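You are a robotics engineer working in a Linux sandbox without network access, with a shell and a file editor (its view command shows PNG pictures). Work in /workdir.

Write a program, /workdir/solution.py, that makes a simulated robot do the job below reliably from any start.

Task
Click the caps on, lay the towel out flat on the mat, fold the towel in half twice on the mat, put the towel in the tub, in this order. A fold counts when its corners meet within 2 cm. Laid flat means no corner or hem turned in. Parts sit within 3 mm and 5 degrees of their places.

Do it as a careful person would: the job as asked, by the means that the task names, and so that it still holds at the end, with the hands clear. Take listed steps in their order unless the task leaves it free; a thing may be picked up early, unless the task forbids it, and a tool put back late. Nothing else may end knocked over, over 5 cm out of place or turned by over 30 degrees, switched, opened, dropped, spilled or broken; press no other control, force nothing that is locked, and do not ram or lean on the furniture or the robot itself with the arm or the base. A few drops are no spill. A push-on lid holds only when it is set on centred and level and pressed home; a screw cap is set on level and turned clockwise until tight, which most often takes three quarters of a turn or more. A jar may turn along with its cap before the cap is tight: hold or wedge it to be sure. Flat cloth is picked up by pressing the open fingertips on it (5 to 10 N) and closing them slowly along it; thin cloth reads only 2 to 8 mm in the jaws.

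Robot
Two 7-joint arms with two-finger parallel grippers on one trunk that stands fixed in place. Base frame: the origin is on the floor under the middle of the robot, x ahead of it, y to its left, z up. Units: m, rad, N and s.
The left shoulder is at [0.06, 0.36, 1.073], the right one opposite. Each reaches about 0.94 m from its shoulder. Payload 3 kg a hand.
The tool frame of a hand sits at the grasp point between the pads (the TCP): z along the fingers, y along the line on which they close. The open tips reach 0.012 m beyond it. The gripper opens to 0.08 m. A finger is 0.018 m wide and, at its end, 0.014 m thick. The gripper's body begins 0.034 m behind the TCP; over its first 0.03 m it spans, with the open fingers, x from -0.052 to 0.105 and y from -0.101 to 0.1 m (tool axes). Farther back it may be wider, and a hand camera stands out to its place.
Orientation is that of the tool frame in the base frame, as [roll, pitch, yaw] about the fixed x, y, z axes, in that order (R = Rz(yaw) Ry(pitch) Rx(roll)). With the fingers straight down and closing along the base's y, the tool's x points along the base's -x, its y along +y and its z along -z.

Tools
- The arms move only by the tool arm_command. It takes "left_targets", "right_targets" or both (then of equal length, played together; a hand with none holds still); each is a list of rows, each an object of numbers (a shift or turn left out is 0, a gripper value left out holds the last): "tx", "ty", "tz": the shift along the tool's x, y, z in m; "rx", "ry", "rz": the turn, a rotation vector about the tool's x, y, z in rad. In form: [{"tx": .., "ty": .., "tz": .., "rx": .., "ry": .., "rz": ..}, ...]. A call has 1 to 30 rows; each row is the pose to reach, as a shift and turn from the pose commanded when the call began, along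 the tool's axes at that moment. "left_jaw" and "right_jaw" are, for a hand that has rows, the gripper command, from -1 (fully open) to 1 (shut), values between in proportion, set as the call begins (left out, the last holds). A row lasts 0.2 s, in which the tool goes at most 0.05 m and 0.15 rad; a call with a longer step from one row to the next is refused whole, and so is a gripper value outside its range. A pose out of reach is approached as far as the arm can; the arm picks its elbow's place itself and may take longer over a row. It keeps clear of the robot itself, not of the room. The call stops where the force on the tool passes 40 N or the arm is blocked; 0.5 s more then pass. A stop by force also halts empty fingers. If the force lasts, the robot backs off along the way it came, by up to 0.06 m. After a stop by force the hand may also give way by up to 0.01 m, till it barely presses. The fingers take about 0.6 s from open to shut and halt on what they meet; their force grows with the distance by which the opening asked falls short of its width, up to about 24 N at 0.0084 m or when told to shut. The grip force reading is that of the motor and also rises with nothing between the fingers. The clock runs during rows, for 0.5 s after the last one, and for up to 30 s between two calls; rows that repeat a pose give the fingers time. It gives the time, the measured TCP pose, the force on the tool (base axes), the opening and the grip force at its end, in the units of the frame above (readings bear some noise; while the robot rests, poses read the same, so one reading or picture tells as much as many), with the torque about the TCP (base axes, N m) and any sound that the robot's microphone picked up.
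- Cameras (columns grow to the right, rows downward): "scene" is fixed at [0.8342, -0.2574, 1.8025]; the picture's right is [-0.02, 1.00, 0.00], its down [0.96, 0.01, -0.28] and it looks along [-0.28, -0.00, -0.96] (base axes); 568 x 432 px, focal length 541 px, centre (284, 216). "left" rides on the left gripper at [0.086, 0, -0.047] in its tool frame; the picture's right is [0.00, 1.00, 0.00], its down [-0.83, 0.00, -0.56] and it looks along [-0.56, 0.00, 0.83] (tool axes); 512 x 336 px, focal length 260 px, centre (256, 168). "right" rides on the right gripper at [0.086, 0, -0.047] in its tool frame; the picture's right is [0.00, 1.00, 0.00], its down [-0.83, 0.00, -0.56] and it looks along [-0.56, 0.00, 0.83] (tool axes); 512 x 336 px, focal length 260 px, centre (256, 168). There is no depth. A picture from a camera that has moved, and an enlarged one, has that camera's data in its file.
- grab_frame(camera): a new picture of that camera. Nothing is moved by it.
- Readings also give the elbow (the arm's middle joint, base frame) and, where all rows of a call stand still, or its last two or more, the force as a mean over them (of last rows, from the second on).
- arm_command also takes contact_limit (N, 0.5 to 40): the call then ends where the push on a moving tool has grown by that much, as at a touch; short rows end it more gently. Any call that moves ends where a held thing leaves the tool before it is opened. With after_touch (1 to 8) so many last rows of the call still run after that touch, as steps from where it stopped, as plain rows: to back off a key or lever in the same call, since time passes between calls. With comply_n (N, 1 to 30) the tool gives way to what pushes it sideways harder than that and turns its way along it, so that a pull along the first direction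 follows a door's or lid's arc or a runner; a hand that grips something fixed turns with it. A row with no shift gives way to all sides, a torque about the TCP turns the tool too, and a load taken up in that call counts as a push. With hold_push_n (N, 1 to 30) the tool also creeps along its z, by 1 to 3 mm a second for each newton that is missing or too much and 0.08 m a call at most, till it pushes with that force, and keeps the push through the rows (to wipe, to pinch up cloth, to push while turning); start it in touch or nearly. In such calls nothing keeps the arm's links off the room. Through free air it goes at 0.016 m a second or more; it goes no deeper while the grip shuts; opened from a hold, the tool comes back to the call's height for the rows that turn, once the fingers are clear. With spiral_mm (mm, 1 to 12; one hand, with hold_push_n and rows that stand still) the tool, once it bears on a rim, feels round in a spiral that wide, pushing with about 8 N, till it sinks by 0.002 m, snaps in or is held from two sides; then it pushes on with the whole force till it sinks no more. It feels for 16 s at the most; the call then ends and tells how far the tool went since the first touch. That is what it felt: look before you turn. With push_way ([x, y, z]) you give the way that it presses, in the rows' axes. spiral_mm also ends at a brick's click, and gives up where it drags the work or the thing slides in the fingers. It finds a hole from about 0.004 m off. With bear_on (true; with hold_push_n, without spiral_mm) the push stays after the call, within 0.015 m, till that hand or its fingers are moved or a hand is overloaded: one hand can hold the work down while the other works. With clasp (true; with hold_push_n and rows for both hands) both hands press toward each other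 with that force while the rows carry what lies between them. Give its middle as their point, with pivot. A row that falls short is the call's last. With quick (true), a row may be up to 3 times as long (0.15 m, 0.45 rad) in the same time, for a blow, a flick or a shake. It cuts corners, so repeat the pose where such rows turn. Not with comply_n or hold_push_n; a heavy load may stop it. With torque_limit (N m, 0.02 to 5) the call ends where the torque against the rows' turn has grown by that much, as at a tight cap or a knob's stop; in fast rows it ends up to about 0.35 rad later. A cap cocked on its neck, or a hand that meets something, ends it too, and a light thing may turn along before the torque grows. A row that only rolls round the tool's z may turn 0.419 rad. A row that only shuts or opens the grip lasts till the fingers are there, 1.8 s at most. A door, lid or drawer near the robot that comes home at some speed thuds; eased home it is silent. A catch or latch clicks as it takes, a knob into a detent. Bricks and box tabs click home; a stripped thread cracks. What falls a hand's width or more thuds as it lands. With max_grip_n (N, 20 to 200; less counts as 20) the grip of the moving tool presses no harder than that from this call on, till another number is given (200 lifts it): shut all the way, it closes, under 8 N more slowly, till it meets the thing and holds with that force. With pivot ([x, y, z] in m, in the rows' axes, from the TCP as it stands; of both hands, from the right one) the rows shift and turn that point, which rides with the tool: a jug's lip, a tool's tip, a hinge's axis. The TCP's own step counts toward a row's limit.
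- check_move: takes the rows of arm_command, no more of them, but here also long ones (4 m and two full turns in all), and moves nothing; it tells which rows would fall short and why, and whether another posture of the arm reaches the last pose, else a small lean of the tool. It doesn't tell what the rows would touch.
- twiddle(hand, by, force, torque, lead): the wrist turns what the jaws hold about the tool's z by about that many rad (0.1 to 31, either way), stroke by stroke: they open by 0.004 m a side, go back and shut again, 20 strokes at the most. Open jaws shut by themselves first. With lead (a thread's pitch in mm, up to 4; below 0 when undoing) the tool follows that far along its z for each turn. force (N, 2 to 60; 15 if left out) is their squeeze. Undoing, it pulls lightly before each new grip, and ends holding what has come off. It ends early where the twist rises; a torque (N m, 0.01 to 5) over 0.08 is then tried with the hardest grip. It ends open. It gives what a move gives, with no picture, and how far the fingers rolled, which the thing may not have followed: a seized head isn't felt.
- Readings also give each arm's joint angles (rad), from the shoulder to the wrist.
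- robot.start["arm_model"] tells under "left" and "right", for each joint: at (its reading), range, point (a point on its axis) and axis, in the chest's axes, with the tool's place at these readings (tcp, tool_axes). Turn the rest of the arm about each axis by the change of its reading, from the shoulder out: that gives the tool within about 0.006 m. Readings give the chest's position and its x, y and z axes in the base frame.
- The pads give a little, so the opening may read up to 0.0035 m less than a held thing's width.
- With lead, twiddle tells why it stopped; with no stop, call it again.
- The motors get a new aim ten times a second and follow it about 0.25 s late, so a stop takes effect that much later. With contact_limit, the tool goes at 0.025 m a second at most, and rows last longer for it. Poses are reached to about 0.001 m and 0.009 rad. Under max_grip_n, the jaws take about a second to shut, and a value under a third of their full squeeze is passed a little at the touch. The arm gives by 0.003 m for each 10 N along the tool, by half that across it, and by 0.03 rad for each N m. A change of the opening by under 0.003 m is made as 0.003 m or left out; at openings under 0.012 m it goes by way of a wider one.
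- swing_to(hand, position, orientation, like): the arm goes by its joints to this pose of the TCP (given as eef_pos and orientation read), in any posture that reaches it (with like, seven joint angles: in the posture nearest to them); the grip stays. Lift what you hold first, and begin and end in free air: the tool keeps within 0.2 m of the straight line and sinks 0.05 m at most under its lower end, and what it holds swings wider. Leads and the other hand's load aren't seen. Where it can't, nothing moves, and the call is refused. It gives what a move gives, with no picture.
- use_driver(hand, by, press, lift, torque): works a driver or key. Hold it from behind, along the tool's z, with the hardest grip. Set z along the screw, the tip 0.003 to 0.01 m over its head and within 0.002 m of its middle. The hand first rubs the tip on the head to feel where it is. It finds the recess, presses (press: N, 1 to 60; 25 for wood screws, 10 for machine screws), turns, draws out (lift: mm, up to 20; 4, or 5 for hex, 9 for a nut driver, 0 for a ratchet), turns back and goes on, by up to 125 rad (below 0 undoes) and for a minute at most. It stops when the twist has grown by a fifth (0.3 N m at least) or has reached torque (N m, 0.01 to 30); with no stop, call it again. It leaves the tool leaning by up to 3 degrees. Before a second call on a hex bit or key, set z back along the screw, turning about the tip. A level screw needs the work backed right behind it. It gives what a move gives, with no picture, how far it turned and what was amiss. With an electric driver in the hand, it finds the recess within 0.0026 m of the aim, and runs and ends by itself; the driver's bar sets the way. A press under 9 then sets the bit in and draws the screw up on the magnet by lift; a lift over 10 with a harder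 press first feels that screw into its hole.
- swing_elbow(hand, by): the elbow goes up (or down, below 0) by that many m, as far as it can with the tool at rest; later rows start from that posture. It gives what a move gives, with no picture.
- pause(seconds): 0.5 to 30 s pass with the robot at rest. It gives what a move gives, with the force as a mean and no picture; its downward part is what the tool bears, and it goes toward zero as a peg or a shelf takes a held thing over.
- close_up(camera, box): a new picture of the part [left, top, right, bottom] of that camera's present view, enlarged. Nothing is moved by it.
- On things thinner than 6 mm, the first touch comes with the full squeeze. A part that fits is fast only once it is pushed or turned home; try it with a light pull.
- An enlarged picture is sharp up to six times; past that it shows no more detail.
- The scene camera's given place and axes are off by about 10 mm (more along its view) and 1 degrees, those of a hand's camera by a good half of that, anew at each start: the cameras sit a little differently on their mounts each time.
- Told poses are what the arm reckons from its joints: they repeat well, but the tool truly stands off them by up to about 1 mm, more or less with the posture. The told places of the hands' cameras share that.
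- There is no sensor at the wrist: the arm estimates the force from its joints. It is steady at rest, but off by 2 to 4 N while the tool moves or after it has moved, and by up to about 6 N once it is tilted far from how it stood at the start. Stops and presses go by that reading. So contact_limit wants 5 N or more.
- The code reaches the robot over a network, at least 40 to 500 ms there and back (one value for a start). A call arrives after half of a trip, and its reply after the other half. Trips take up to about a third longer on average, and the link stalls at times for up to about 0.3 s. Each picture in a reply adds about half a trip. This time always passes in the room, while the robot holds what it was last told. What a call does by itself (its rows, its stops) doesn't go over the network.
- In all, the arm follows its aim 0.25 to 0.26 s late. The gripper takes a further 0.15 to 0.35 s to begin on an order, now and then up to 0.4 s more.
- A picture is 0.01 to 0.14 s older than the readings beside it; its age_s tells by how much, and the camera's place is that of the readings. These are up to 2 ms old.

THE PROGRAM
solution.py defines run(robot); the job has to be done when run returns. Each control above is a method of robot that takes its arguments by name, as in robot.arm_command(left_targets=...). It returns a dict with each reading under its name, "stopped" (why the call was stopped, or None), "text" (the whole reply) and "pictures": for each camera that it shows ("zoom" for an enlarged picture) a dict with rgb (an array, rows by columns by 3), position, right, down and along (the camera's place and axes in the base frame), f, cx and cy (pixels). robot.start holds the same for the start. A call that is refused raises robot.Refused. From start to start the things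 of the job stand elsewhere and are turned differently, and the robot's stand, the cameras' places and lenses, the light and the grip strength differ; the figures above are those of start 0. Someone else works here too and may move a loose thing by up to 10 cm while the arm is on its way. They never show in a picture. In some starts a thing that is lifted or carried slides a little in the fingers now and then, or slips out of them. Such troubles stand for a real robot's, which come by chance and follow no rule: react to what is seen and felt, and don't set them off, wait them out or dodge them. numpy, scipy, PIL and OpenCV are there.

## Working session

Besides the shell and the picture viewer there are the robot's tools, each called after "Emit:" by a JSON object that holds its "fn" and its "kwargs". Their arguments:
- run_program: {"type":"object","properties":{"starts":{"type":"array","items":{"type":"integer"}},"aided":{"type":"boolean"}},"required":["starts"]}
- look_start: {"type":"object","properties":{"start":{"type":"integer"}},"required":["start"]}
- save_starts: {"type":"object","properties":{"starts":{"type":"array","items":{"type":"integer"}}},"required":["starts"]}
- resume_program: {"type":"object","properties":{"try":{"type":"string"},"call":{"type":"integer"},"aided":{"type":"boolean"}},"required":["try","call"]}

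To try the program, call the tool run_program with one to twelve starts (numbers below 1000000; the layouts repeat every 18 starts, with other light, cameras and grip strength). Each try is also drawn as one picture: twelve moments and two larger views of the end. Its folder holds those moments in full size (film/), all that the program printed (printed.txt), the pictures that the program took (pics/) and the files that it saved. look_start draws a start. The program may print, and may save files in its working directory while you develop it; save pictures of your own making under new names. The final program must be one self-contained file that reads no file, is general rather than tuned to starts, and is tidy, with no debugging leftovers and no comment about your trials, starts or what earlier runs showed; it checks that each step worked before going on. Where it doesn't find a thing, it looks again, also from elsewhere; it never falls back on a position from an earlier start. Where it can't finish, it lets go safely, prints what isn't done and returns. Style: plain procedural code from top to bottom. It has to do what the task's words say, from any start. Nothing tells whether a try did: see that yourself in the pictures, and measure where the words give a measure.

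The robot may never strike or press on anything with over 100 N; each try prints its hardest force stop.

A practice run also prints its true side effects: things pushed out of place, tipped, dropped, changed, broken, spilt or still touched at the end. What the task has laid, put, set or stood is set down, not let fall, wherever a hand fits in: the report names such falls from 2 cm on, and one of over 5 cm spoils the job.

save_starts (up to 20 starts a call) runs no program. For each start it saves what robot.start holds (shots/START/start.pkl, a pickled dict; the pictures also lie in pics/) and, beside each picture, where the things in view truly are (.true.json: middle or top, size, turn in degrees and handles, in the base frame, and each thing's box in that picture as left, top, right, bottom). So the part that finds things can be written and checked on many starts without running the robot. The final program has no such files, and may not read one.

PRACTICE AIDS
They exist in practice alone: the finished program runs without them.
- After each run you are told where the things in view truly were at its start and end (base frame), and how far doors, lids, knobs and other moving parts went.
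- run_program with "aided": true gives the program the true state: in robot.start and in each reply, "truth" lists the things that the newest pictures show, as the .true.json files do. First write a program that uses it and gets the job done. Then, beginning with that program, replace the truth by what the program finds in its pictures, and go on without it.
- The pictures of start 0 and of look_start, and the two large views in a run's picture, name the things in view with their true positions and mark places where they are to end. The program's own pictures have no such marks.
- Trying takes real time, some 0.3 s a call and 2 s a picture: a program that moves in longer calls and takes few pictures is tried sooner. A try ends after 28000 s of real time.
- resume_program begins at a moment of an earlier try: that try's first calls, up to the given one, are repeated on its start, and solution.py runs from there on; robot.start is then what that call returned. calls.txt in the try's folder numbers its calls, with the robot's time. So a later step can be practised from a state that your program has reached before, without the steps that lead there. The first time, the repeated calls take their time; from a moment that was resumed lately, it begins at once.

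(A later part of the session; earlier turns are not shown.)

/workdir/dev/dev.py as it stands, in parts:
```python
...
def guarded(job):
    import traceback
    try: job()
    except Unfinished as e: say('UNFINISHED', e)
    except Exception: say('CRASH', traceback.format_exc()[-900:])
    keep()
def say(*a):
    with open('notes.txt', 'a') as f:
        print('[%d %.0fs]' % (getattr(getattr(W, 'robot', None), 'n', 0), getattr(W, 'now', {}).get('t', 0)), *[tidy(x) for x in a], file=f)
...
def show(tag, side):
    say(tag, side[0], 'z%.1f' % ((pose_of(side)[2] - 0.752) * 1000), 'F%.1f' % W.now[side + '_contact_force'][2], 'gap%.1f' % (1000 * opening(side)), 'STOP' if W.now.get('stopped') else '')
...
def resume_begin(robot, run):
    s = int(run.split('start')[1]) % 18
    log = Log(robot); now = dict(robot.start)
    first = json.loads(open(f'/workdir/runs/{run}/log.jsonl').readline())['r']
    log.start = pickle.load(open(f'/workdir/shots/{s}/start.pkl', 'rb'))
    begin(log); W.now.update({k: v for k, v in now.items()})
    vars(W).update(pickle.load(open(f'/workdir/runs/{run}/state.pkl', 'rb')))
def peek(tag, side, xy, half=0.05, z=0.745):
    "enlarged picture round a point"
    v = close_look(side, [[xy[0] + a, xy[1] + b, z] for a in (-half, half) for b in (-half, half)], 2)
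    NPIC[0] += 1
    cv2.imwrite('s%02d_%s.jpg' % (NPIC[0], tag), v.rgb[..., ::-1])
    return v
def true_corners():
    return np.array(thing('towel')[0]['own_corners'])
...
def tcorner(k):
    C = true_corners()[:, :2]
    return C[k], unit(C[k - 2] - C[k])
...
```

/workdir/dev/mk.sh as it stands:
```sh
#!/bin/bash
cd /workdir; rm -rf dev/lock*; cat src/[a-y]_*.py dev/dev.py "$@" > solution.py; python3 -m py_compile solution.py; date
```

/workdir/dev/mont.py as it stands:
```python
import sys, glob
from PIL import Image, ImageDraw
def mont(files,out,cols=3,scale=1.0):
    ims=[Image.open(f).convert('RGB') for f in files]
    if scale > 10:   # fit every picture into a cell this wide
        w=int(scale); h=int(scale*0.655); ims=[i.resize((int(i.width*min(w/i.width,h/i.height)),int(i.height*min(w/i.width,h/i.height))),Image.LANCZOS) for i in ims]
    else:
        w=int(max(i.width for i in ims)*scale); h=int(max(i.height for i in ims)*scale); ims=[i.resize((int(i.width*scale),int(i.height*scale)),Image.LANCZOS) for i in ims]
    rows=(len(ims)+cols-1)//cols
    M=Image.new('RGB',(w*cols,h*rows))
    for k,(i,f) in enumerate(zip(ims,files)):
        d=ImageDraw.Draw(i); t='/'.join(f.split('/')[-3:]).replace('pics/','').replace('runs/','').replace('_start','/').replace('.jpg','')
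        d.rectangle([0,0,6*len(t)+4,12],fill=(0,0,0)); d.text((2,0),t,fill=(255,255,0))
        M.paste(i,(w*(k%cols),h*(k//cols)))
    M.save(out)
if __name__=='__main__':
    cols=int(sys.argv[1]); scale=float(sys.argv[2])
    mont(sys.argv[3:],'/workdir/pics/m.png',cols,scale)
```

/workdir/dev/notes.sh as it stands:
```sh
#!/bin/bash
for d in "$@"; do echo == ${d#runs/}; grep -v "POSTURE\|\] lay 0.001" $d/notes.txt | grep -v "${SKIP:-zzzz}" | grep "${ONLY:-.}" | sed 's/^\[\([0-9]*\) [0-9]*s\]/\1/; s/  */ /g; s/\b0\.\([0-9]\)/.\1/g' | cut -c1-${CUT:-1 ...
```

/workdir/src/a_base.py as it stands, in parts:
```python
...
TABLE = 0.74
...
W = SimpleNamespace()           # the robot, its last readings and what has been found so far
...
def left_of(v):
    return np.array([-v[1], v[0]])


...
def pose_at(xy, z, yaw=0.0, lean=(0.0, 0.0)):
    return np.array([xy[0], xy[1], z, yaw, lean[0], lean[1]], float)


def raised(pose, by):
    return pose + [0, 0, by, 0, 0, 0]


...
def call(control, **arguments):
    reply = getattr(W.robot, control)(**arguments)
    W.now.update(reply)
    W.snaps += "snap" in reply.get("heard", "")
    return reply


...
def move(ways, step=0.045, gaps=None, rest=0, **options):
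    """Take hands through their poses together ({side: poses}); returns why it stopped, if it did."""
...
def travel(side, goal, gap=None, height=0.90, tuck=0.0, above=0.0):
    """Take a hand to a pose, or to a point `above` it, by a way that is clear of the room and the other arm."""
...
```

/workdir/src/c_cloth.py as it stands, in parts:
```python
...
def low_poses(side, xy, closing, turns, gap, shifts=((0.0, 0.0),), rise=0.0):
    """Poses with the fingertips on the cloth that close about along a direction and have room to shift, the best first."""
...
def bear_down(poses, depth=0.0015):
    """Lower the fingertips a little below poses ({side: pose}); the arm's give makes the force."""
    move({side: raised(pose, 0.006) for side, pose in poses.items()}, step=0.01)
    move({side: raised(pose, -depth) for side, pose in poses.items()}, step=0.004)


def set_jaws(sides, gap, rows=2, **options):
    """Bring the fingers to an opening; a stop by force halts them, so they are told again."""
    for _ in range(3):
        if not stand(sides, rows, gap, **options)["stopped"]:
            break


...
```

```bash
cd /workdir && ONLY="did\|tail\|FLAT\|SEEN\|FOLD\|TUB\|UNFIN\|CRASH\|FAIL\|PACKET\|END\|^.* v " CUT=70 bash dev/notes.sh runs/080_start{3,7,9,15} | sed 's/SEEN //; s/ bow.*//' | awk '{printf "%s | ", $0} /did|==/{printf "\n"}'
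```

```text
== 080_start3 | 
0 v 9 (.028,0) | 9 .269 [143. 134. 173. 181.] [14. 17. 28. 13.] | 19 did one | 
22 tail .3197 .807 .3046 2 | 24 did None | 
32 .347 [159. 113. 347. 322.] [ 2. 32. 97. 20.] | 44 did one | 
47 tail .3536 .01214 .4609 1 | 62 did tips | 
66 tail .3484 9.822e-05 .5235 2 | 72 did bared | 
76 tail .3344 4.016e-08 .4805 0 | 78 did None | 
86 .490 [123. 353. 287. 143.] [ 0. 43. 15. 16.] | 97 did one | 
100 tail .3178 .01596 .4773 0 | 102 did None | 
111 .529 [290. 298. 209. 186.] [79. 15. 23. 37.] | 122 did one | 
125 tail .3008 .3915 .3997 0 | 127 did None | 
135 .475 [268. 327. 147. 157.] [18. 48. 15. 12.] | 147 did one | 
150 tail .2954 .6405 .3281 2 | 152 did None | 
160 .337 [244. 312. 124. 103.] [17. 1. 4. 22.] | 171 did one | 
174 tail .2985 8.362e-09 .3523 0 | 176 did None | 
184 .413 [344. 163. 121. 246.] [48. 31. 23. 1.] | 196 did one | 
199 tail .3724 2.067e-05 .423 0 | 215 did tips | 
219 tail .3907 6.044e-07 .4235 1 | 225 did bared | 
229 tail .3925 3.667e-07 .4244 1 | 246 did hem | 
255 .789 [262. 232. 271. 278.] [ 6. 18. 13. 1.] | 280 did hem | 
289 .772 [239. 260. 252. 278.] [ 1. 22. 13. 33.] | 314 did hem | 
323 .850 [275. 288. 246. 285.] [ 1. 22. 29. 35.] | 346 UNFINISHED cap | == 080_start7 | 
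0 v 6 (.028) | 9 .267 [132. 126. 173. 207.] [20. 1. 24. 23.] | 19 did one | 
22 tail .2952 .006361 .3414 0 | 24 did None | 
35 .351 [289. 290. 104. 153.] [19. 8. 21. 41.] | 46 did one | 
49 tail .2803 6.697e-09 .3344 1 | 51 did None | 
59 .335 [254. 285. 108. 163.] [32. 22. 36. 3.] | 72 did one | 
75 tail .3078 .7808 .2638 1 | 77 did None | 
85 .304 [326. 323. 77. 123.] [17. 11. 17. 45.] | 97 did one | 
100 tail .3965 .5991 .3487 1 | 115 did tips | 
119 tail .3991 4.893e-07 .456 1 | 125 did bared | 
129 tail .4 4.441e-06 .3627 1 | 145 did hem | 
157 .924 [266. 294. 268. 292.] [ 1. 23. 1. 0.] | 182 did hem | 
191 .885 [263. 298. 257. 276.] [11. 18. 2. 0.] | 213 .941 [286. 290. 273. 283.] [ 1. 18. 2. 1.] | 235 .944 [279. 298. 274. 279.] [ 3. 12. 2. 1.] | 254 .931 [285. 296. 271. 267.] [1. 4. 1. 2.] | 275 CARRY FAILED stopped in row 16 (right hand): the held thing left t | 279 did hem | 
288 .229 [137. 116. 200. 213.] [17. 35. 23. 56.] | 299 did one | 
302 tail .3275 .007353 .4054 1 | 304 did None | 
312 .414 [366. 335. 155. 165.] [ 95. 2. 108. 14.] | 325 UNFINISHED cap | == 080_start9 | 
0 v 0 (.028) | 9 .266 [144. 136. 167. 202.] [ 2. 9. 37. 30.] | 20 did one | 
23 tail .2973 .1626 .2855 1 | 25 did None | 
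33 .323 [276. 309. 108. 101.] [ 6. 14. 6. 1.] | 44 did one | 
47 tail .2983 .0007983 .3231 0 | 49 did None | 
57 .292 [333. 202. 191. 54.] [20. 1. 24. 9.] | 68 did one | 
71 tail .2535 .2954 .3115 0 | 73 did None | 
82 .398 [240. 277. 136. 166.] [26. 27. 37. 14.] | 92 did one | 
95 tail .3026 .6877 .3436 1 | 97 did None | 
105 .363 [108. 122. 331. 310.] [ 3. 31. 57. 22.] | 118 did one | 
121 tail .3665 .01844 .4508 1 | 136 did tips | 
140 tail .3816 .105 .5544 1 | 146 did bared | 
150 .322 [233. 139. 161. 178.] [35. 52. 21. 3.] | 163 did one | 
166 tail .2717 5.186e-05 .2988 1 | 168 did None | 
176 .328 [148. 289. 177. 116.] [ 5. 16. 4. 13.] | 187 did one | 
190 tail .2415 .1467 .2497 0 | 192 did None | 
200 .320 [227. 259. 130. 151.] [18. 8. 34. 59.] | 211 did one | 
214 tail .361 .6759 .3518 1 | 226 did aslant | 
230 tail .3249 .003487 .4608 0 | 232 did None | 
240 .461 [1250. 152. 845. 451.] [493. 11. 412. 49.] | 253 did one | 
260 .264 [497. 128. 332. 133.] [ 70. 2. 139. 19.] | 272 did one | 
275 tail .3464 3.247e-07 .4269 0 | 291 did tips | 
295 tail .3191 .0002554 .4317 2 | 301 did bared | 
305 tail .3138 1.68e-10 .399 0 | 307 did None | 
318 .410 [329. 315. 154. 149.] [100. 22. 58. 16.] | 329 did one | 
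332 tail .2781 .08684 .3327 0 | 334 did None | 
342 .418 [286. 271. 112. 160.] [17. 12. 23. 7.] | 352 UNFINISHED cap | == 080_start15 | 
0 v 2 (.028) | 9 .287 [142. 133. 183. 202.] [22. 14. 23. 19.] | 20 did one | 
23 tail .2691 .0006942 .3106 0 | 25 did None | 
33 .389 [286. 288. 142. 135.] [24. 22. 30. 65.] | 43 did one | 
46 tail .3491 .0004777 .4053 1 | 61 did tips | 
65 tail .3465 3.735e-06 .4537 1 | 67 did None | 
75 .504 [271. 400. 227. 185.] [ 47. 37. 113. 2.] | 86 did one | 
89 tail .3235 .001059 .4188 1 | 91 did None | 
99 .451 [118. 393. 234. 229.] [69. 27. 6. 25.] | 113 did one | 
120 .565 [182. 214. 335. 386.] [ 36. 19. 52. 122.] | 145 did hem | 
154 .761 [276. 299. 284. 183.] [ 2. 17. 32. 2.] | 179 did hem | 
191 .900 [279. 287. 298. 251.] [ 1. 0. 13. 2.] | 210 .940 [282. 297. 303. 259.] [ 0. 0. 17. 2.] | 232 .953 [285. 298. 298. 267.] [ 1. 1. 17. 3.] | 251 .947 [275. 301. 300. 265.] [ 0. 1. 14. 3.] | 270 .956 [274. 302. 293. 280.] [ 0. 1. 15. 2.] | 292 .966 [274. 303. 299. 274.] [0. 1. 2. 2.] | 311 .973 [279. 299. 300. 274.] [2. 1. 2. 1.] | 330 .969 [282. 295. 297. 272.] [0. 1. 0. 1.] | 355 UNFINISHED cap | 
```

```bash
cd /workdir && ls runs/080_start9/*.jpg | xargs -n1 basename | tr '\n' ' '; cat dev/crop2.py; python3 dev/crop2.py 4 $(ls runs/080_start9/s*.jpg | head -16)
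```

```text
s01_one.jpg s02_letgo.jpg s03_one.jpg s04_letgo.jpg s05_one.jpg s06_letgo.jpg s07_one.jpg s08_letgo.jpg s09_one.jpg s10_two.jpg s11_apex.jpg s12_one.jpg s13_letgo.jpg s14_one.jpg s15_letgo.jpg s16_one.jpg s17_two.jpg s18_letgo.jpg s19_one.jpg s20_one.jpg s21_two.jpg s22_apex.jpg s23_letgo.jpg s24_one.jpg s25_letgo.jpg s26_one.jpg import sys,cv2,numpy as np
cols=int(sys.argv[1]); ims=[]
for f in sys.argv[2:]:
    im=cv2.imread(f)
    if im.shape[:2]==(560,860): im=im[30:480,120:780]
    im=cv2.resize(im,(352,240),interpolation=cv2.INTER_AREA); t=f.split('start')[1][:-4]; cv2.putText(im,t,(2,12),0,0.45,(0,0,0),2); cv2.putText(im,t,(2,12),0,0.45,(0,255,255),1); ims.append(im)
while len(ims)%cols: ims.append(np.zeros_like(ims[0]))
cv2.imwrite('/workdir/pics/m.png',np.vstack([np.hstack(ims[i:i+cols]) for i in range(0,len(ims),cols)]))
```

View /workdir/pics/m.png

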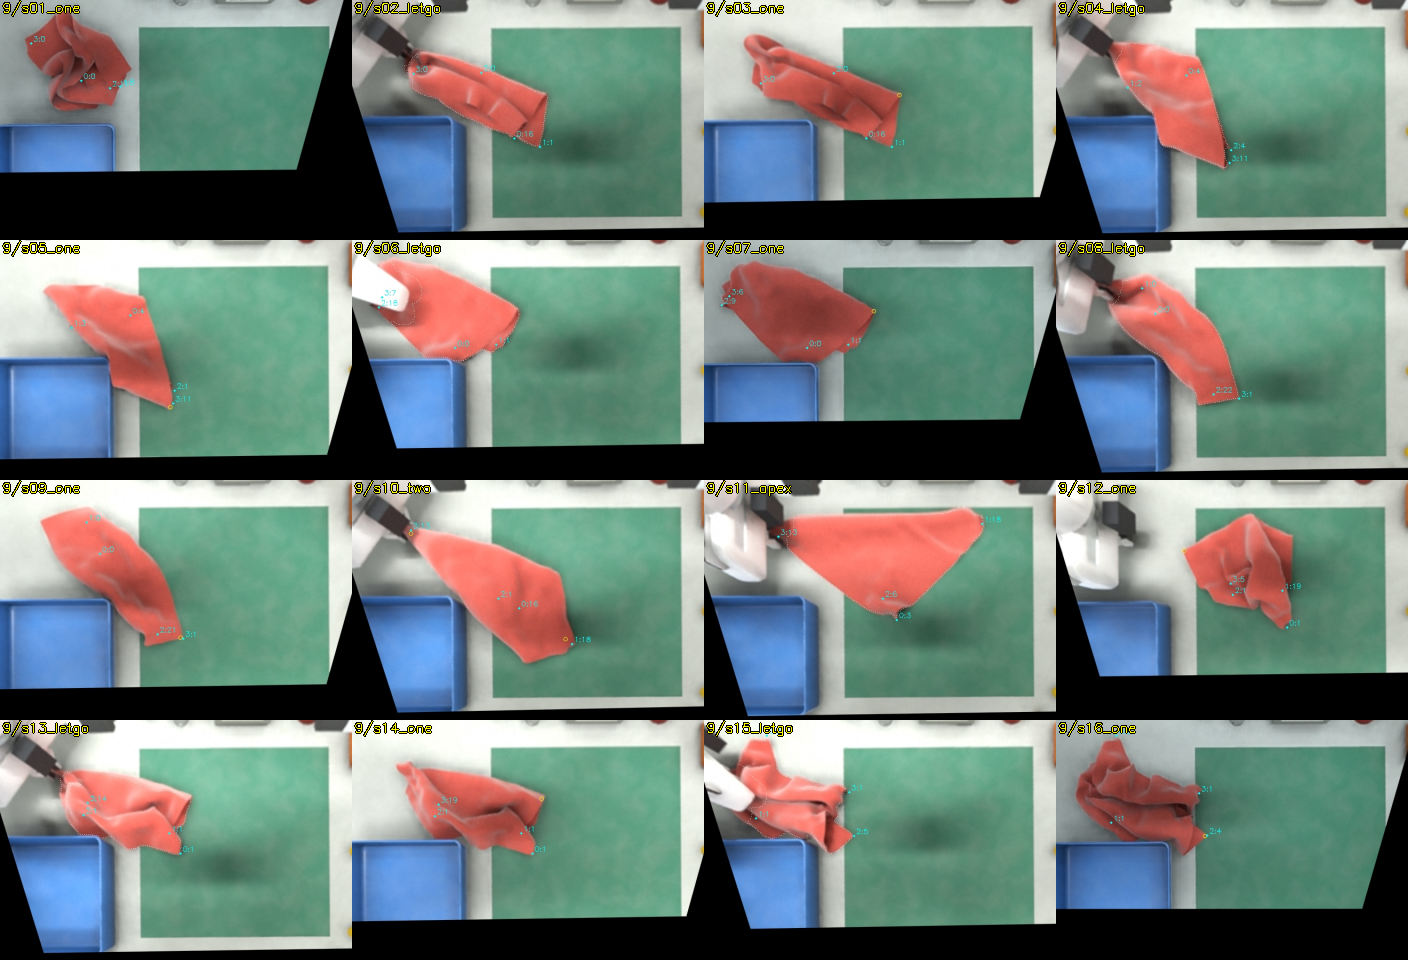

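```bash
cd /workdir && sed -n '/^\[121 /,/^\[150 /p' runs/080_start9/notes.txt | cut -c1-130; python3 dev/crop2.py 4 $(ls runs/080_start3/s*.jpg | head -20)
```

```text
[121 232s] tail 0.3665 0.01844 0.4508 1
[121 232s] pair (10,1) ((2.968,-2.189),0,<x=(-0.1,0.14) y=0.08 lean=0 turned=F back=0 length=0.235 slack=0>)
[129 247s] pinch R [-19.   2.] 0 lean0.0 r z2.9 F7.4 gap2.6 
[132 252s] hang 0.393
[132 252s] lay 0.001 <x=(-0.12,0.12) y=0.1 lean=0 turned=F back=0 length=0.235 slack=0>
[136 261s] did tips
[140 270s] tail 0.3816 0.105 0.5544 1
[145 279s] stroke r y0.0 l0.0 g0 s65 F[-4.  0. 11.]
[146 280s] did bared
[148 282s] POSTURE [0.27 0.36 0.02 1.58 0.08 1.48 0.27] [ 0.38  0.43 -0.02  1.74  0.04  1.08  0.35]
[148 282s] ODD ft hand): the held thing left the tool; the commanded pose is no 
[150 284s] SEEN 0.322 [233. 139. 161. 178.] [35. 52. 21.  3.] bow 38.7 off 215
```

View /workdir/pics/m.png

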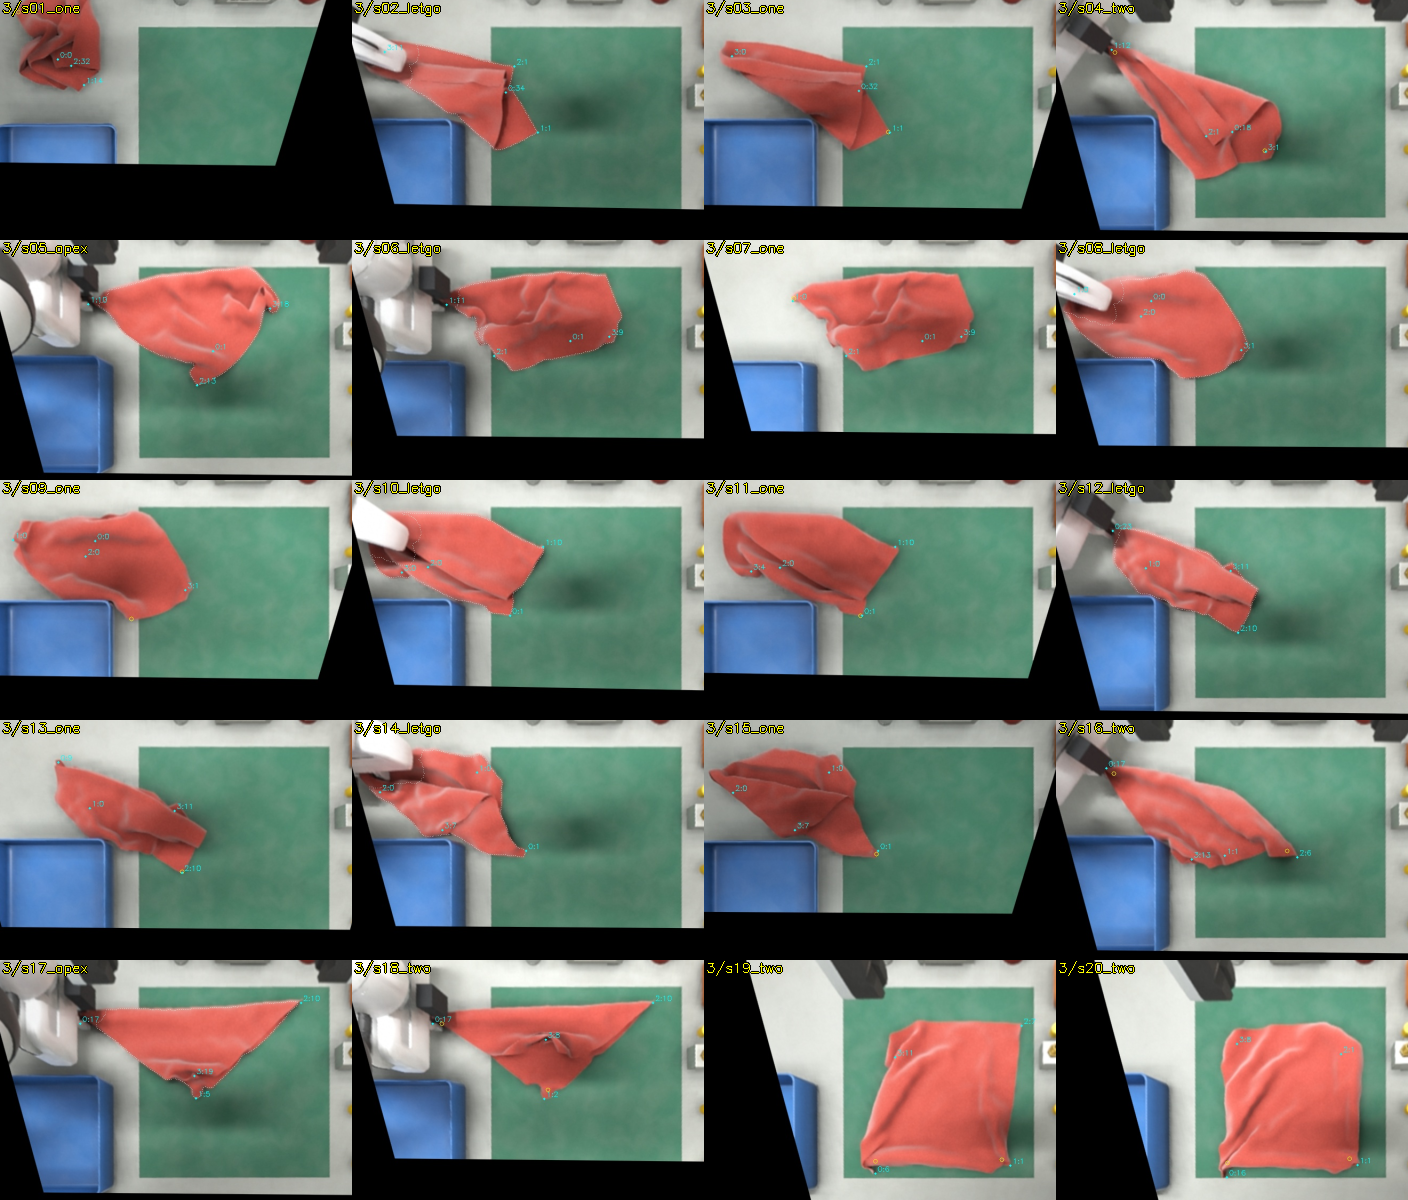

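```bash
cd /workdir && sed -n '/^\[104 /,/^\[136 /p' runs/080_start13/notes.txt | grep -v POSTURE | cut -c1-130; sed -n '/^\[103 /,/^\[184 /p' runs/080_start12/notes.txt | grep -v POSTURE| cut -c1-130; ls runs/080_start1{2,3,7}/s*.jpg | sed 's/.*start//' | tr '\n' ' '
```

```text
[104 170s] SEEN 0.998 [282. 299. 297. 285.] [1. 0. 0. 1.] bow 8.1 off 168
[104 170s] true FLAT (-161,-125,18) (127,-131,2) (126,164,12) (-166,162,3) open 0.98
[104 170s] fold plan (2,2) (([-1.557 -0.001  0.1  ],[1.523 0.    0.   ]),0,[-0.02  0.  ])
[110 180s] chord l (294,2.5)
[110 180s] offset l 1.8 len 292.0
[111 180s] chord r (287.5,-6.25)
[111 180s] offset r 5.8 len 288.1
[115 188s] ridge 2.5 l z3.5 F6.6 gap2.4 
[115 188s] ridge 2.5 r z2.9 F6.7 gap2.4 
[116 192s] hung MAX305 -187,-141,19 -183,-154,50 -182,136,32 -208,150,36
[117 195s] laid MAX306 -164,-143,3 -129,-153,2 -152,142,2 -151,153,3
[136 220s] STRIP 0.165 0.304 0.8898
[103 202s] SEEN 1.003 [285. 295. 289. 293.] [1. 1. 3. 1.] bow 3.6 off 163
[103 202s] true FLAT (-161,-130,9) (133,-139,2) (129,158,2) (-165,157,2) open 0.99
[103 202s] fold plan (2,2) (([-1.569 -0.     0.1  ],[1.54 0.   0.  ]),0,[-0.02   0.016])
[109 215s] chord l (290.5,2.25)
[109 215s] offset l -0.0 len 294.0
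[110 215s] chord r (301,-5.5)
[110 215s] offset r -1.0 len 294.1
[114 224s] ridge 2.5 l z3.6 F5.6 gap2.5 
[114 224s] ridge 2.5 r z2.7 F6.2 gap2.5 
[115 228s] hung MAX291 -198,-130,34 -181,-132,34 -201,155,31 -203,159,32
[116 232s] laid MAX294 -149,-131,10 -148,-131,2 -150,159,2 -151,163,3
[132 258s] STRIP 0.151 0.297 0.9529
[132 258s] FOLD1 MAX294 -150,-131,10 -148,-131,2 -150,159,2 -151,163,3
[136 267s] hems -0.0025 0 0
[136 267s] hems MAX294 -150,-131,10 -148,-131,2 -150,159,2 -151,163,3
[142 274s] hems -0.002 0.007 0
[142 274s] hems MAX290 -147,-128,11 -148,-131,2 -149,159,2 -151,157,2
[148 283s] hems -0.002 0.007 0
[148 283s] hems MAX290 -147,-128,11 -148,-131,2 -149,159,2 -151,157,3
[154 291s] hems -0.0025 0.007 0
[154 291s] hems MAX290 -147,-128,11 -148,-131,2 -149,159,2 -151,157,3
[154 291s] room 1 0.012
[159 302s] offset2 0.6 0.8
[163 309s] ridge 2.0 l z5.3 F4.5 gap2.2 
[163 309s] ridge 2.0 r z5.0 F7.2 gap2.2 
[167 322s] ridge 3.0 l z5.2 F6.5 gap3.2 
[168 325s] hung MAX47 -138,-134,28 -133,-122,3 -149,-98,33 -152,-101,41
[169 329s] laid MAX54 -147,-29,12 -142,-51,2 -154,-19,2 -162,-1,6
[170 331s] release [-0.147  0.099] [-0.012  0.101]
[184 356s] PACKET 0.1607 0.1719 0.8416
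12/s01_one.jpg 12/s02_two.jpg 12/s03_two.jpg 12/s04_flat.jpg 12/s05_flat.jpg 12/s06_flat.jpg 12/s07_strip.jpg 12/s08_hem.jpg 12/s09_hem.jpg 12/s10_hem.jpg 12/s11_hem.jpg 12/s12_packet.jpg 12/s13_one.jpg 12/s14_one.jpg 12/s15_two.jpg 12/s16_apex.jpg 12/s17_two.jpg 12/s18_two.jpg 12/s19_two.jpg 13/s01_one.jpg 13/s02_two.jpg 13/s03_two.jpg 13/s04_flat.jpg 13/s05_flat.jpg 13/s06_flat.jpg 13/s07_strip.jpg 13/s08_one.jpg 13/s09_one.jpg 13/s10_two.jpg 13/s11_two.jpg 13/s12_one.jpg 13/s13_one.jpg 13/s14_two.jpg 13/s15_letgo.jpg 13/s16_one.jpg 13/s17_letgo.jpg 13/s18_one.jpg 13/s19_letgo.jpg 13/s20_one.jpg 13/s21_two.jpg 17/s01_one.jpg 17/s02_two.jpg 17/s03_two.jpg 17/s04_flat.jpg 17/s05_flat.jpg 17/s06_flat.jpg 17/s07_strip.jpg 17/s08_hem.jpg 17/s09_hem.jpg 17/s10_packet.jpg 17/s11_tub.jpg 17/s12_one.jpg 17/s13_one.jpg 17/s14_letgo.jpg 17/s15_one.jpg 17/s16_letgo.jpg 17/s17_one.jpg 17/s18_two.jpg 17/s19_apex.jpg 
```

```bash
cd /workdir && cat dev/crop.py; python3 dev/crop.py 4 runs/080_start13/s0{6,7}* runs/080_start12/s0{6,7,8,9}* runs/080_start12/s1{1,2}* runs/080_start17/s1{0,1}* runs/080_start1/s1[01]*
```

```text
import sys,cv2,numpy as np
cols=int(sys.argv[1]); ims=[]
for f in sys.argv[2:]:
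    im=cv2.imread(f)
    if im.shape[:2]==(560,860): im=im[70:460,360:760]
    im=cv2.resize(im,(300,292)); cv2.putText(im,f.split('start')[1][:-4],(2,12),0,0.45,(0,0,0),2); cv2.putText(im,f.split('start')[1][:-4],(2,12),0,0.45,(0,255,255),1); ims.append(im)
while len(ims)%cols: ims.append(np.zeros_like(ims[0]))
cv2.imwrite('/workdir/pics/m.png',np.vstack([np.hstack(ims[i:i+cols]) for i in range(0,len(ims),cols)]))
```

View /workdir/pics/m.png

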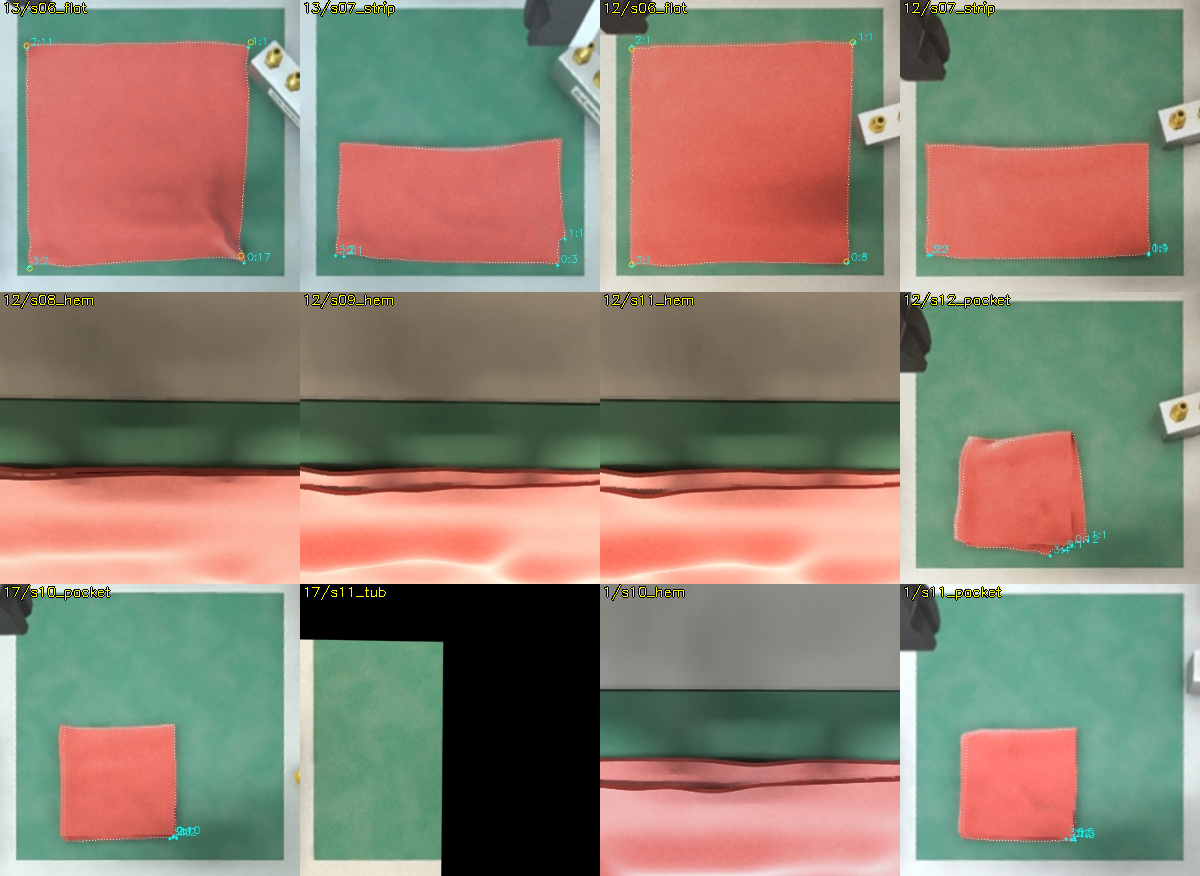

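```bash
cd /workdir && cat > dev/cz.py <<'EOF'
import sys, json, numpy as np
for run in sys.argv[1:]:
    L=[json.loads(l) for l in open(run+'/log.jsonl')]
    notes=open(run+'/notes.txt').read().splitlines()
    out=[]
    for n in notes:
        k=int(n[1:n.index(' ')]); body=n[n.index(']')+2:]
        if body.startswith(('pinch','ridge')): out.append(body.split()[0][0]+(body.split()[1] if body.startswith('pinch') else '')+[w for w in body.split() if w in 'lr'][0]+':'+body.split('gap')[1].strip())
        if body.startswith(('SEEN','FOLD1 ','FOLD2 ','TUB MAX','tail')):
            t=[t for t in L[k]['r'].get('truth',[]) if t['name']=='towel']
            if t: out.append(body[:4]+str([int(round(1000*(c[2]-0.74))) for c in t[0]['own_corners']]).replace(' ',''))
        if body.startswith('FAILED'): break
    print(run[-7:], ' '.join(out).replace('SEEN','').replace('tail',''))
EOF
python3 dev/cz.py runs/080_start{1,2,4,5,10,12,13,17}
```

```text
_start1 [1,40,34,1] pXl:2.3 [11,2,2,18] rr:2.5 [2,2,2,20] pXr:2.5 [6,5,2,5] [2,4,2,3] [2,4,2,2] [2,4,2,2] rl:2.5 rr:2.3 FOLD[2,2,2,3] rl:4.0 rr:2.2 FOLD[6,4,3,2] TUB [12,5,5,6]
_start2 [1,17,23,1] pXl:2.5 [4,3,2,33] rr:2.5 [4,2,2,35] pXr:2.7 [18,3,1,2] pXl:2.3 pXr:1.9 [11,2,17,10] [11,2,6,11] [12,2,8,6] rl:2.5 rr:2.5 FOLD[17,10,2,13] rl:3.8 rr:2.1 FOLD[22,19,5,2] TUB [25,21,9,5]
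_start4 [1,3,19,1] pXl:2.3 [12,4,2,15] rr:2.5 [2,3,2,16] pXr:2.2 [15,4,4,2] [7,4,3,2] [7,4,4,2] rl:0.0 rr:2.3 rl:2.5 FOLD[26,2,2,3] rl:3.8 rr:2.0 FOLD[13,3,2,2] TUB [14,5,5,5]
_start5 [1,5,9,1] pXl:2.5 [2,3,2,20] rr:2.5 [2,8,2,18] pXr:3.1 [2,5,2,2] [2,5,2,2] [2,7,2,2] [2,7,2,2] rl:2.5 rr:2.5 FOLD[2,2,2,4] rl:4.5 rr:2.0 FOLD[6,4,3,2] TUB [5,5,5,5]
start10 [1,4,9,1] pXl:2.2 [29,6,2,18] rr:3.2 [9,3,2,16] pXr:2.9 [15,4,2,4] [17,4,1,2] [15,5,2,2] [10,5,2,2] rl:2.5 rr:2.5 FOLD[14,2,2,2] rl:4.0 rr:3.2 FOLD[20,3,2,2] TUB [17,6,5,5]
start12 [1,10,14,1] pXl:2.5 [2,2,2,20] rr:2.5 [8,2,2,20] pXr:2.2 [12,2,2,4] [10,2,2,2] [9,2,2,2] rl:2.5 rr:2.5 FOLD[10,2,2,3] rl:2.2 rr:2.2 rl:3.2 FOLD[13,2,2,5]
start13 [1,27,18,1] pXl:2.4 [6,2,2,20] rr:2.4 [2,2,2,18] pXr:2.4 [9,4,14,3] [19,2,11,2] [18,2,12,3] rl:2.4 rr:2.4 FOLD[4,2,2,3]
start17 [1,18,25,1] pXl:2.5 [2,7,2,20] rr:2.5 [2,4,2,19] pXr:2.2 [6,5,2,5] [4,5,2,2] [4,5,2,2] rl:2.5 rr:2.5 FOLD[5,2,2,3] rl:5.0 rr:3.2 FOLD[11,3,2,2] TUB [10,5,5,7]
```

```bash
cd /workdir && cat > dev/x13.py <<'EOF'
def zs(tag):
    C = true_corners(); say(tag, ((C[:, 2] - TABLE) * 1000).round(), ((C[0, :2] - W.mat) * 1000).round())
def job():
    W.cap = 1e9
    xy, inward = tcorner(0); zs('start')
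    peek('c', 'right', xy + 0.02 * inward, 0.05)
    def at(d): return low_poses('right', xy + d * inward, left_of(inward), (0.0, 0.2, -0.2), 0.0)[0]
    pose = at(0.012)
    travel('right', pose, 0.0, 0.85, 0.0, 0.05); peek('c', 'right', xy + 0.02 * inward, 0.05)
    for depth, secs in ((0.002, 0.5), (0.007, 0.5), (0.007, 10)):
        bear_down({'right': pose}, depth); call('pause', seconds=secs); show('press', 'right'); zs('pressed')
        move({'right': raised(pose, 0.05)}); call('pause', seconds=1); zs('after %.3f %d' % (depth, secs)); peek('c', 'right', xy + 0.02 * inward, 0.05)
    for depth in (0.0, 0.002):
        a = pose + pose_at(0.04 * inward, 0); b = pose - pose_at(0.015 * inward, 0)
        bear_down({'right': a}, depth); show('slide', 'right'); move({'right': raised(b, -depth)}, step=0.005); zs('slid')
        move({'right': raised(pose, 0.05)}); call('pause', seconds=1); zs('after slide'); peek('c', 'right', xy + 0.02 * inward, 0.05)
def run(robot):
    resume_begin(robot, '080_start13')
    guarded(job)
EOF
bash dev/mk.sh dev/zm.py dev/x13.py
```

```text
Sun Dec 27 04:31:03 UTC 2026
```

Emit:
{"fn": "resume_program", "kwargs": {"try": "080_start13", "call": 104, "aided": true}}

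```text
start 13: the program ran to its end; ended at 220 s after 34 calls; force stops 5, the hardest at 41 N; side effects: shop towel is still touched; picture: runs/081_start13/film.png
truly, at the start (base frame, m): glue manifold middle [0.59, -0.35, 0.764], turned -138.0 degrees; yellow port cap middle [0.32, -0.457, 0.749], turned -133.0 degrees; yellow port cap middle [0.409, -0.379, 0.749], turned -95.0 degrees; yellow port cap middle [0.572, -0.497, 0.749], turned -169.0 degrees; yellow port cap middle [0.487, -0.389, 0.749], turned -4.0 degrees; towel middle [0.668, 0.179, 0.756], its own corners [[0.645, 0.176, 0.741], [0.628, 0.117, 0.767], [0.646, 0.11, 0.758], [0.714, 0.3, 0.741]], 31% lying open; mat top [0.54, -0.155, 0.741], turned -90.0 degrees; tub top [0.44, 0.17, 0.744], turned -90.0 degrees; burnt screen middle [0.79, 0.005, 0.765], turned -90.0 degrees; new screen middle [0.775, -0.055, 0.765], turned -90.0 degrees; scrap tray middle [0.72, -0.425, 0.755], turned -90.0 degrees; tub middle [0.44, 0.17, 0.765], turned -90.0 degrees; screen retainer middle [0.82, 0.065, 0.745], turned -90.0 degrees; glue filter base middle [0.795, -0.17, 0.803], turned -90.0 degrees; filter bell middle [0.785, -0.295, 0.777], turned -90.0 degrees
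truly, at the end (base frame, m): glue manifold middle [0.59, -0.35, 0.764], turned -138.0 degrees; yellow port cap middle [0.32, -0.457, 0.749], turned -133.0 degrees; yellow port cap middle [0.409, -0.379, 0.749], turned -95.0 degrees; yellow port cap middle [0.572, -0.497, 0.749], turned -169.0 degrees; yellow port cap middle [0.487, -0.389, 0.749], turned -4.0 degrees; towel middle [0.52, -0.141, 0.747], its own corners [[0.377, -0.283, 0.794], [0.657, -0.287, 0.742], [0.665, 0.005, 0.751], [0.375, -0.001, 0.743]], 94% lying open; mat top [0.54, -0.155, 0.741], turned -90.0 degrees; tub top [0.44, 0.17, 0.744], turned -90.0 degrees; test record slip middle [0.375, 0.44, 0.881], its own corners [[0.325, 0.474, 0.88], [0.325, 0.406, 0.881], [0.425, 0.406, 0.88], [0.425, 0.474, 0.88]], 100% lying open; rubber stamp middle [0.49, 0.455, 0.918], turned -90.0 degrees; scrap tray middle [0.72, -0.425, 0.755], turned -90.0 degrees; filter bell middle [0.785, -0.295, 0.777], turned -90.0 degrees; tub middle [0.44, 0.17, 0.765], turned -90.0 degrees; glue filter base middle [0.795, -0.17, 0.803], turned -90.0 degrees; press lever middle [0.788, 0.49, 1.164], turned to -0.0 degrees (shut 0.0, open 105.0); black thumb nut middle [0.815, -0.36, 0.749], turned -90.0 degrees
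truly, parts that move: press lever turns from 0 (shut) to 105 (open) degrees: -0 at the start, -0 to -0 on the way, -0 at the end
```

```bash
cd /workdir; cat runs/081_start13/notes.txt | cut -c1-120; python3 dev/mont.py 4 330 runs/081_start13/s*.jpg
```

```text
[0 170s] start [18.  2. 12.  3.] [-161. -125.]
[6 175s] ODD row 3 (right hand): the force on the tool passed its limit at 40 
[7 178s] press r z2.9 F-0.3 gap2.1 
[7 178s] pressed [ 9.  2. 12.  3.] [-162. -126.]
[9 181s] after 0.002 0 [58.  2. 11.  3.] [-161. -126.]
[12 182s] ODD row 4 (right hand): the force on the tool passed its limit at 40 
[13 185s] press r z2.9 F1.1 gap2.1 
[13 185s] pressed [ 9.  2. 11.  3.] [-160. -125.]
[15 187s] after 0.007 0 [57.  2. 11.  3.] [-161. -126.]
[18 189s] ODD row 4 (right hand): the force on the tool passed its limit at 41 
[19 201s] press r z2.7 F2.7 gap2.1 
[19 201s] pressed [ 8.  2. 11.  3.] [-161. -125.]
[21 203s] after 0.007 10 [57.  2. 11.  3.] [-161. -125.]
[24 206s] slide r z3.6 F3.0 gap2.1 
[25 209s] slid [ 8.  2. 11.  3.] [-171. -135.]
[27 212s] after slide [57.  2. 11.  3.] [-162. -126.]
[30 214s] slide r z2.8 F6.6 gap2.1 
[31 217s] slid [ 8.  2. 11.  3.] [-169. -134.]
[33 220s] after slide [54.  2. 11.  3.] [-164. -127.]
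```

View /workdir/pics/m.png

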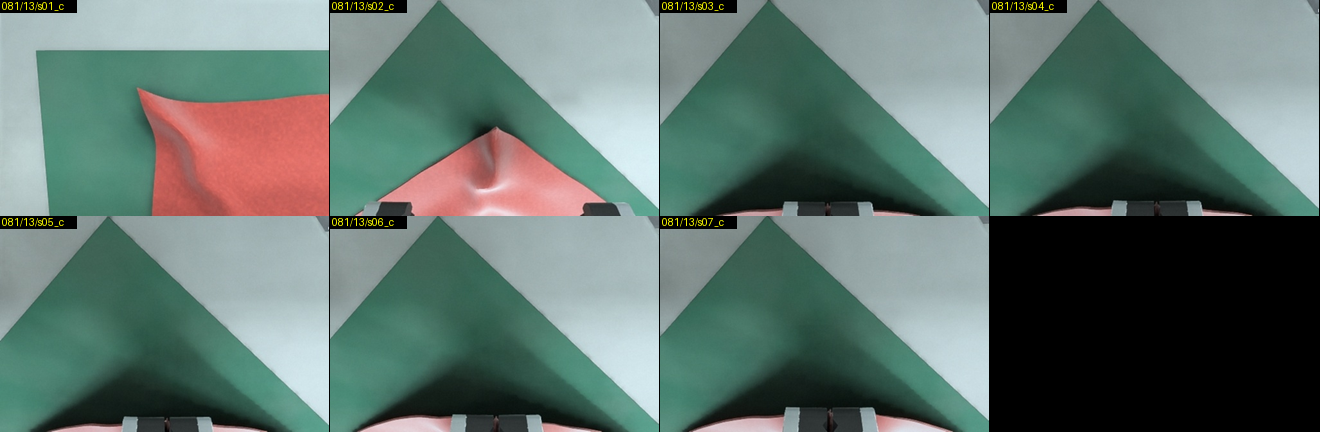

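```bash
cd /workdir && cat > dev/x13.py <<'EOF'
def zs(tag):
    C = true_corners(); say(tag, ((C[:, 2] - TABLE) * 1000).round(), ((C[0, :2] - W.mat) * 1000).round())
def job():
    W.cap = 1e9
    xy, inward = tcorner(0); zs('start')
    def at(d, closing): return low_poses('right', xy + d * inward, closing, (0.0, 0.2, -0.2), 0.0)[0]
    def done(pose, tag):
        show(tag, 'right'); zs('pressed'); move({'right': raised(pose, 0.05)}); call('pause', seconds=1); zs('after'); peek('c', 'right', xy + 0.02 * inward, 0.05)
    pose = at(0.018, left_of(inward))
    travel('right', pose, 0.014, 0.85, 0.0, 0.05)
    bear_down({'right': pose}, 0.0015); set_jaws(['right'], 0.036, max_grip_n=20); call('pause', seconds=1); done(pose, 'spread')
    pose = at(0.014, inward)
    travel('right', pose, 0.0, 0.85, 0.0, 0.05)
    for depth, secs in ((0.002, 0.5), (0.006, 8)):
        bear_down({'right': pose}, depth); call('pause', seconds=secs); done(pose, 'press')
    a = pose + pose_at(0.04 * inward, 0); b = pose - pose_at(0.02 * inward, 0)
    bear_down({'right': a}, 0.001); move({'right': raised(b, -0.001)}, step=0.005); done(pose, 'slide')
def run(robot):
    resume_begin(robot, '080_start13')
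    guarded(job)
EOF
bash dev/mk.sh dev/zm.py dev/x13.py
```

```text
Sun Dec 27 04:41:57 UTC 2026
```

Emit:
{"fn": "resume_program", "kwargs": {"try": "080_start13", "call": 104, "aided": true}}

```text
start 13: the program ran to its end; ended at 216 s after 30 calls; force stops 2, the hardest at 40 N; side effects: none; picture: runs/082_start13/film.png
truly, at the start (base frame, m): glue manifold middle [0.59, -0.35, 0.764], turned -138.0 degrees; yellow port cap middle [0.32, -0.457, 0.749], turned -133.0 degrees; yellow port cap middle [0.409, -0.379, 0.749], turned -95.0 degrees; yellow port cap middle [0.572, -0.497, 0.749], turned -169.0 degrees; yellow port cap middle [0.487, -0.389, 0.749], turned -4.0 degrees; towel middle [0.668, 0.179, 0.756], its own corners [[0.645, 0.176, 0.741], [0.628, 0.117, 0.767], [0.646, 0.11, 0.758], [0.714, 0.3, 0.741]], 31% lying open; mat top [0.54, -0.155, 0.741], turned -90.0 degrees; tub top [0.44, 0.17, 0.744], turned -90.0 degrees; burnt screen middle [0.79, 0.005, 0.765], turned -90.0 degrees; new screen middle [0.775, -0.055, 0.765], turned -90.0 degrees; scrap tray middle [0.72, -0.425, 0.755], turned -90.0 degrees; tub middle [0.44, 0.17, 0.765], turned -90.0 degrees; screen retainer middle [0.82, 0.065, 0.745], turned -90.0 degrees; glue filter base middle [0.795, -0.17, 0.803], turned -90.0 degrees; filter bell middle [0.785, -0.295, 0.777], turned -90.0 degrees
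truly, at the end (base frame, m): glue manifold middle [0.59, -0.35, 0.764], turned -138.0 degrees; yellow port cap middle [0.32, -0.457, 0.749], turned -133.0 degrees; yellow port cap middle [0.409, -0.379, 0.749], turned -95.0 degrees; yellow port cap middle [0.572, -0.497, 0.749], turned -169.0 degrees; yellow port cap middle [0.487, -0.389, 0.749], turned -4.0 degrees; towel middle [0.496, -0.163, 0.743], its own corners [[0.347, -0.316, 0.744], [0.635, -0.282, 0.761], [0.642, -0.019, 0.752], [0.352, -0.021, 0.742]], 95% lying open; mat top [0.54, -0.155, 0.741], turned -90.0 degrees; tub top [0.44, 0.17, 0.744], turned -90.0 degrees; test record slip middle [0.375, 0.44, 0.881], its own corners [[0.325, 0.474, 0.88], [0.325, 0.406, 0.881], [0.425, 0.406, 0.88], [0.425, 0.474, 0.88]], 100% lying open; rubber stamp middle [0.49, 0.455, 0.918], turned -90.0 degrees; test record slip middle [0.379, 0.512, 0.881], its own corners [[0.329, 0.546, 0.88], [0.329, 0.478, 0.88], [0.429, 0.478, 0.88], [0.429, 0.546, 0.88]], 100% lying open; scrap tray middle [0.72, -0.425, 0.755], turned -90.0 degrees; filter bell middle [0.785, -0.295, 0.777], turned -90.0 degrees; tub middle [0.44, 0.17, 0.765], turned -90.0 degrees; glue filter base middle [0.795, -0.17, 0.803], turned -90.0 degrees; press lever middle [0.788, 0.49, 1.164], turned to -0.0 degrees (shut 0.0, open 105.0)
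truly, parts that move: press lever turns from 0 (shut) to 105 (open) degrees: -0 at the start, -0 to -0 on the way, -0 at the end
```

```bash
cd /workdir; cat runs/082_start13/notes.txt | cut -c1-120; python3 dev/mont.py 4 330 runs/082_start13/s*.jpg
```

```text
[0 170s] start [18.  2. 12.  3.] [-161. -125.]
[6 179s] spread r z2.8 F3.5 gap35.7 
[6 179s] pressed [ 3.  2. 12.  3.] [-162. -126.]
[8 182s] after [ 7.  2. 12.  3.] [-162. -127.]
[11 183s] POSTURE [ 0.26 -0.09 -0.    2.91 -0.    0.32 -2.1 ] [ 0.36 -0.09 -0.1   2.91 -0.03  0.32 -2.08]
[15 190s] ODD ght hand): the force on the tool passed its limit at 40 N (the r 
[15 191s] press r z4.0 F1.6 gap0.0 STOP
[15 191s] pressed [ 2.  2. 12.  3.] [-163. -127.]
[17 193s] after [ 4.  2. 12.  3.] [-163. -127.]
[20 195s] ODD row 4 (right hand): the force on the tool passed its limit at 40 
[21 205s] press r z2.9 F2.9 gap0.0 
[21 205s] pressed [ 2.  2. 12.  3.] [-163. -127.]
[23 208s] after [ 4.  2. 12.  3.] [-163. -127.]
[27 214s] slide r z2.8 F7.7 gap0.0 
[27 214s] pressed [11. 21. 12.  2.] [-192. -160.]
[29 216s] after [ 4. 21. 12.  2.] [-194. -160.]
```

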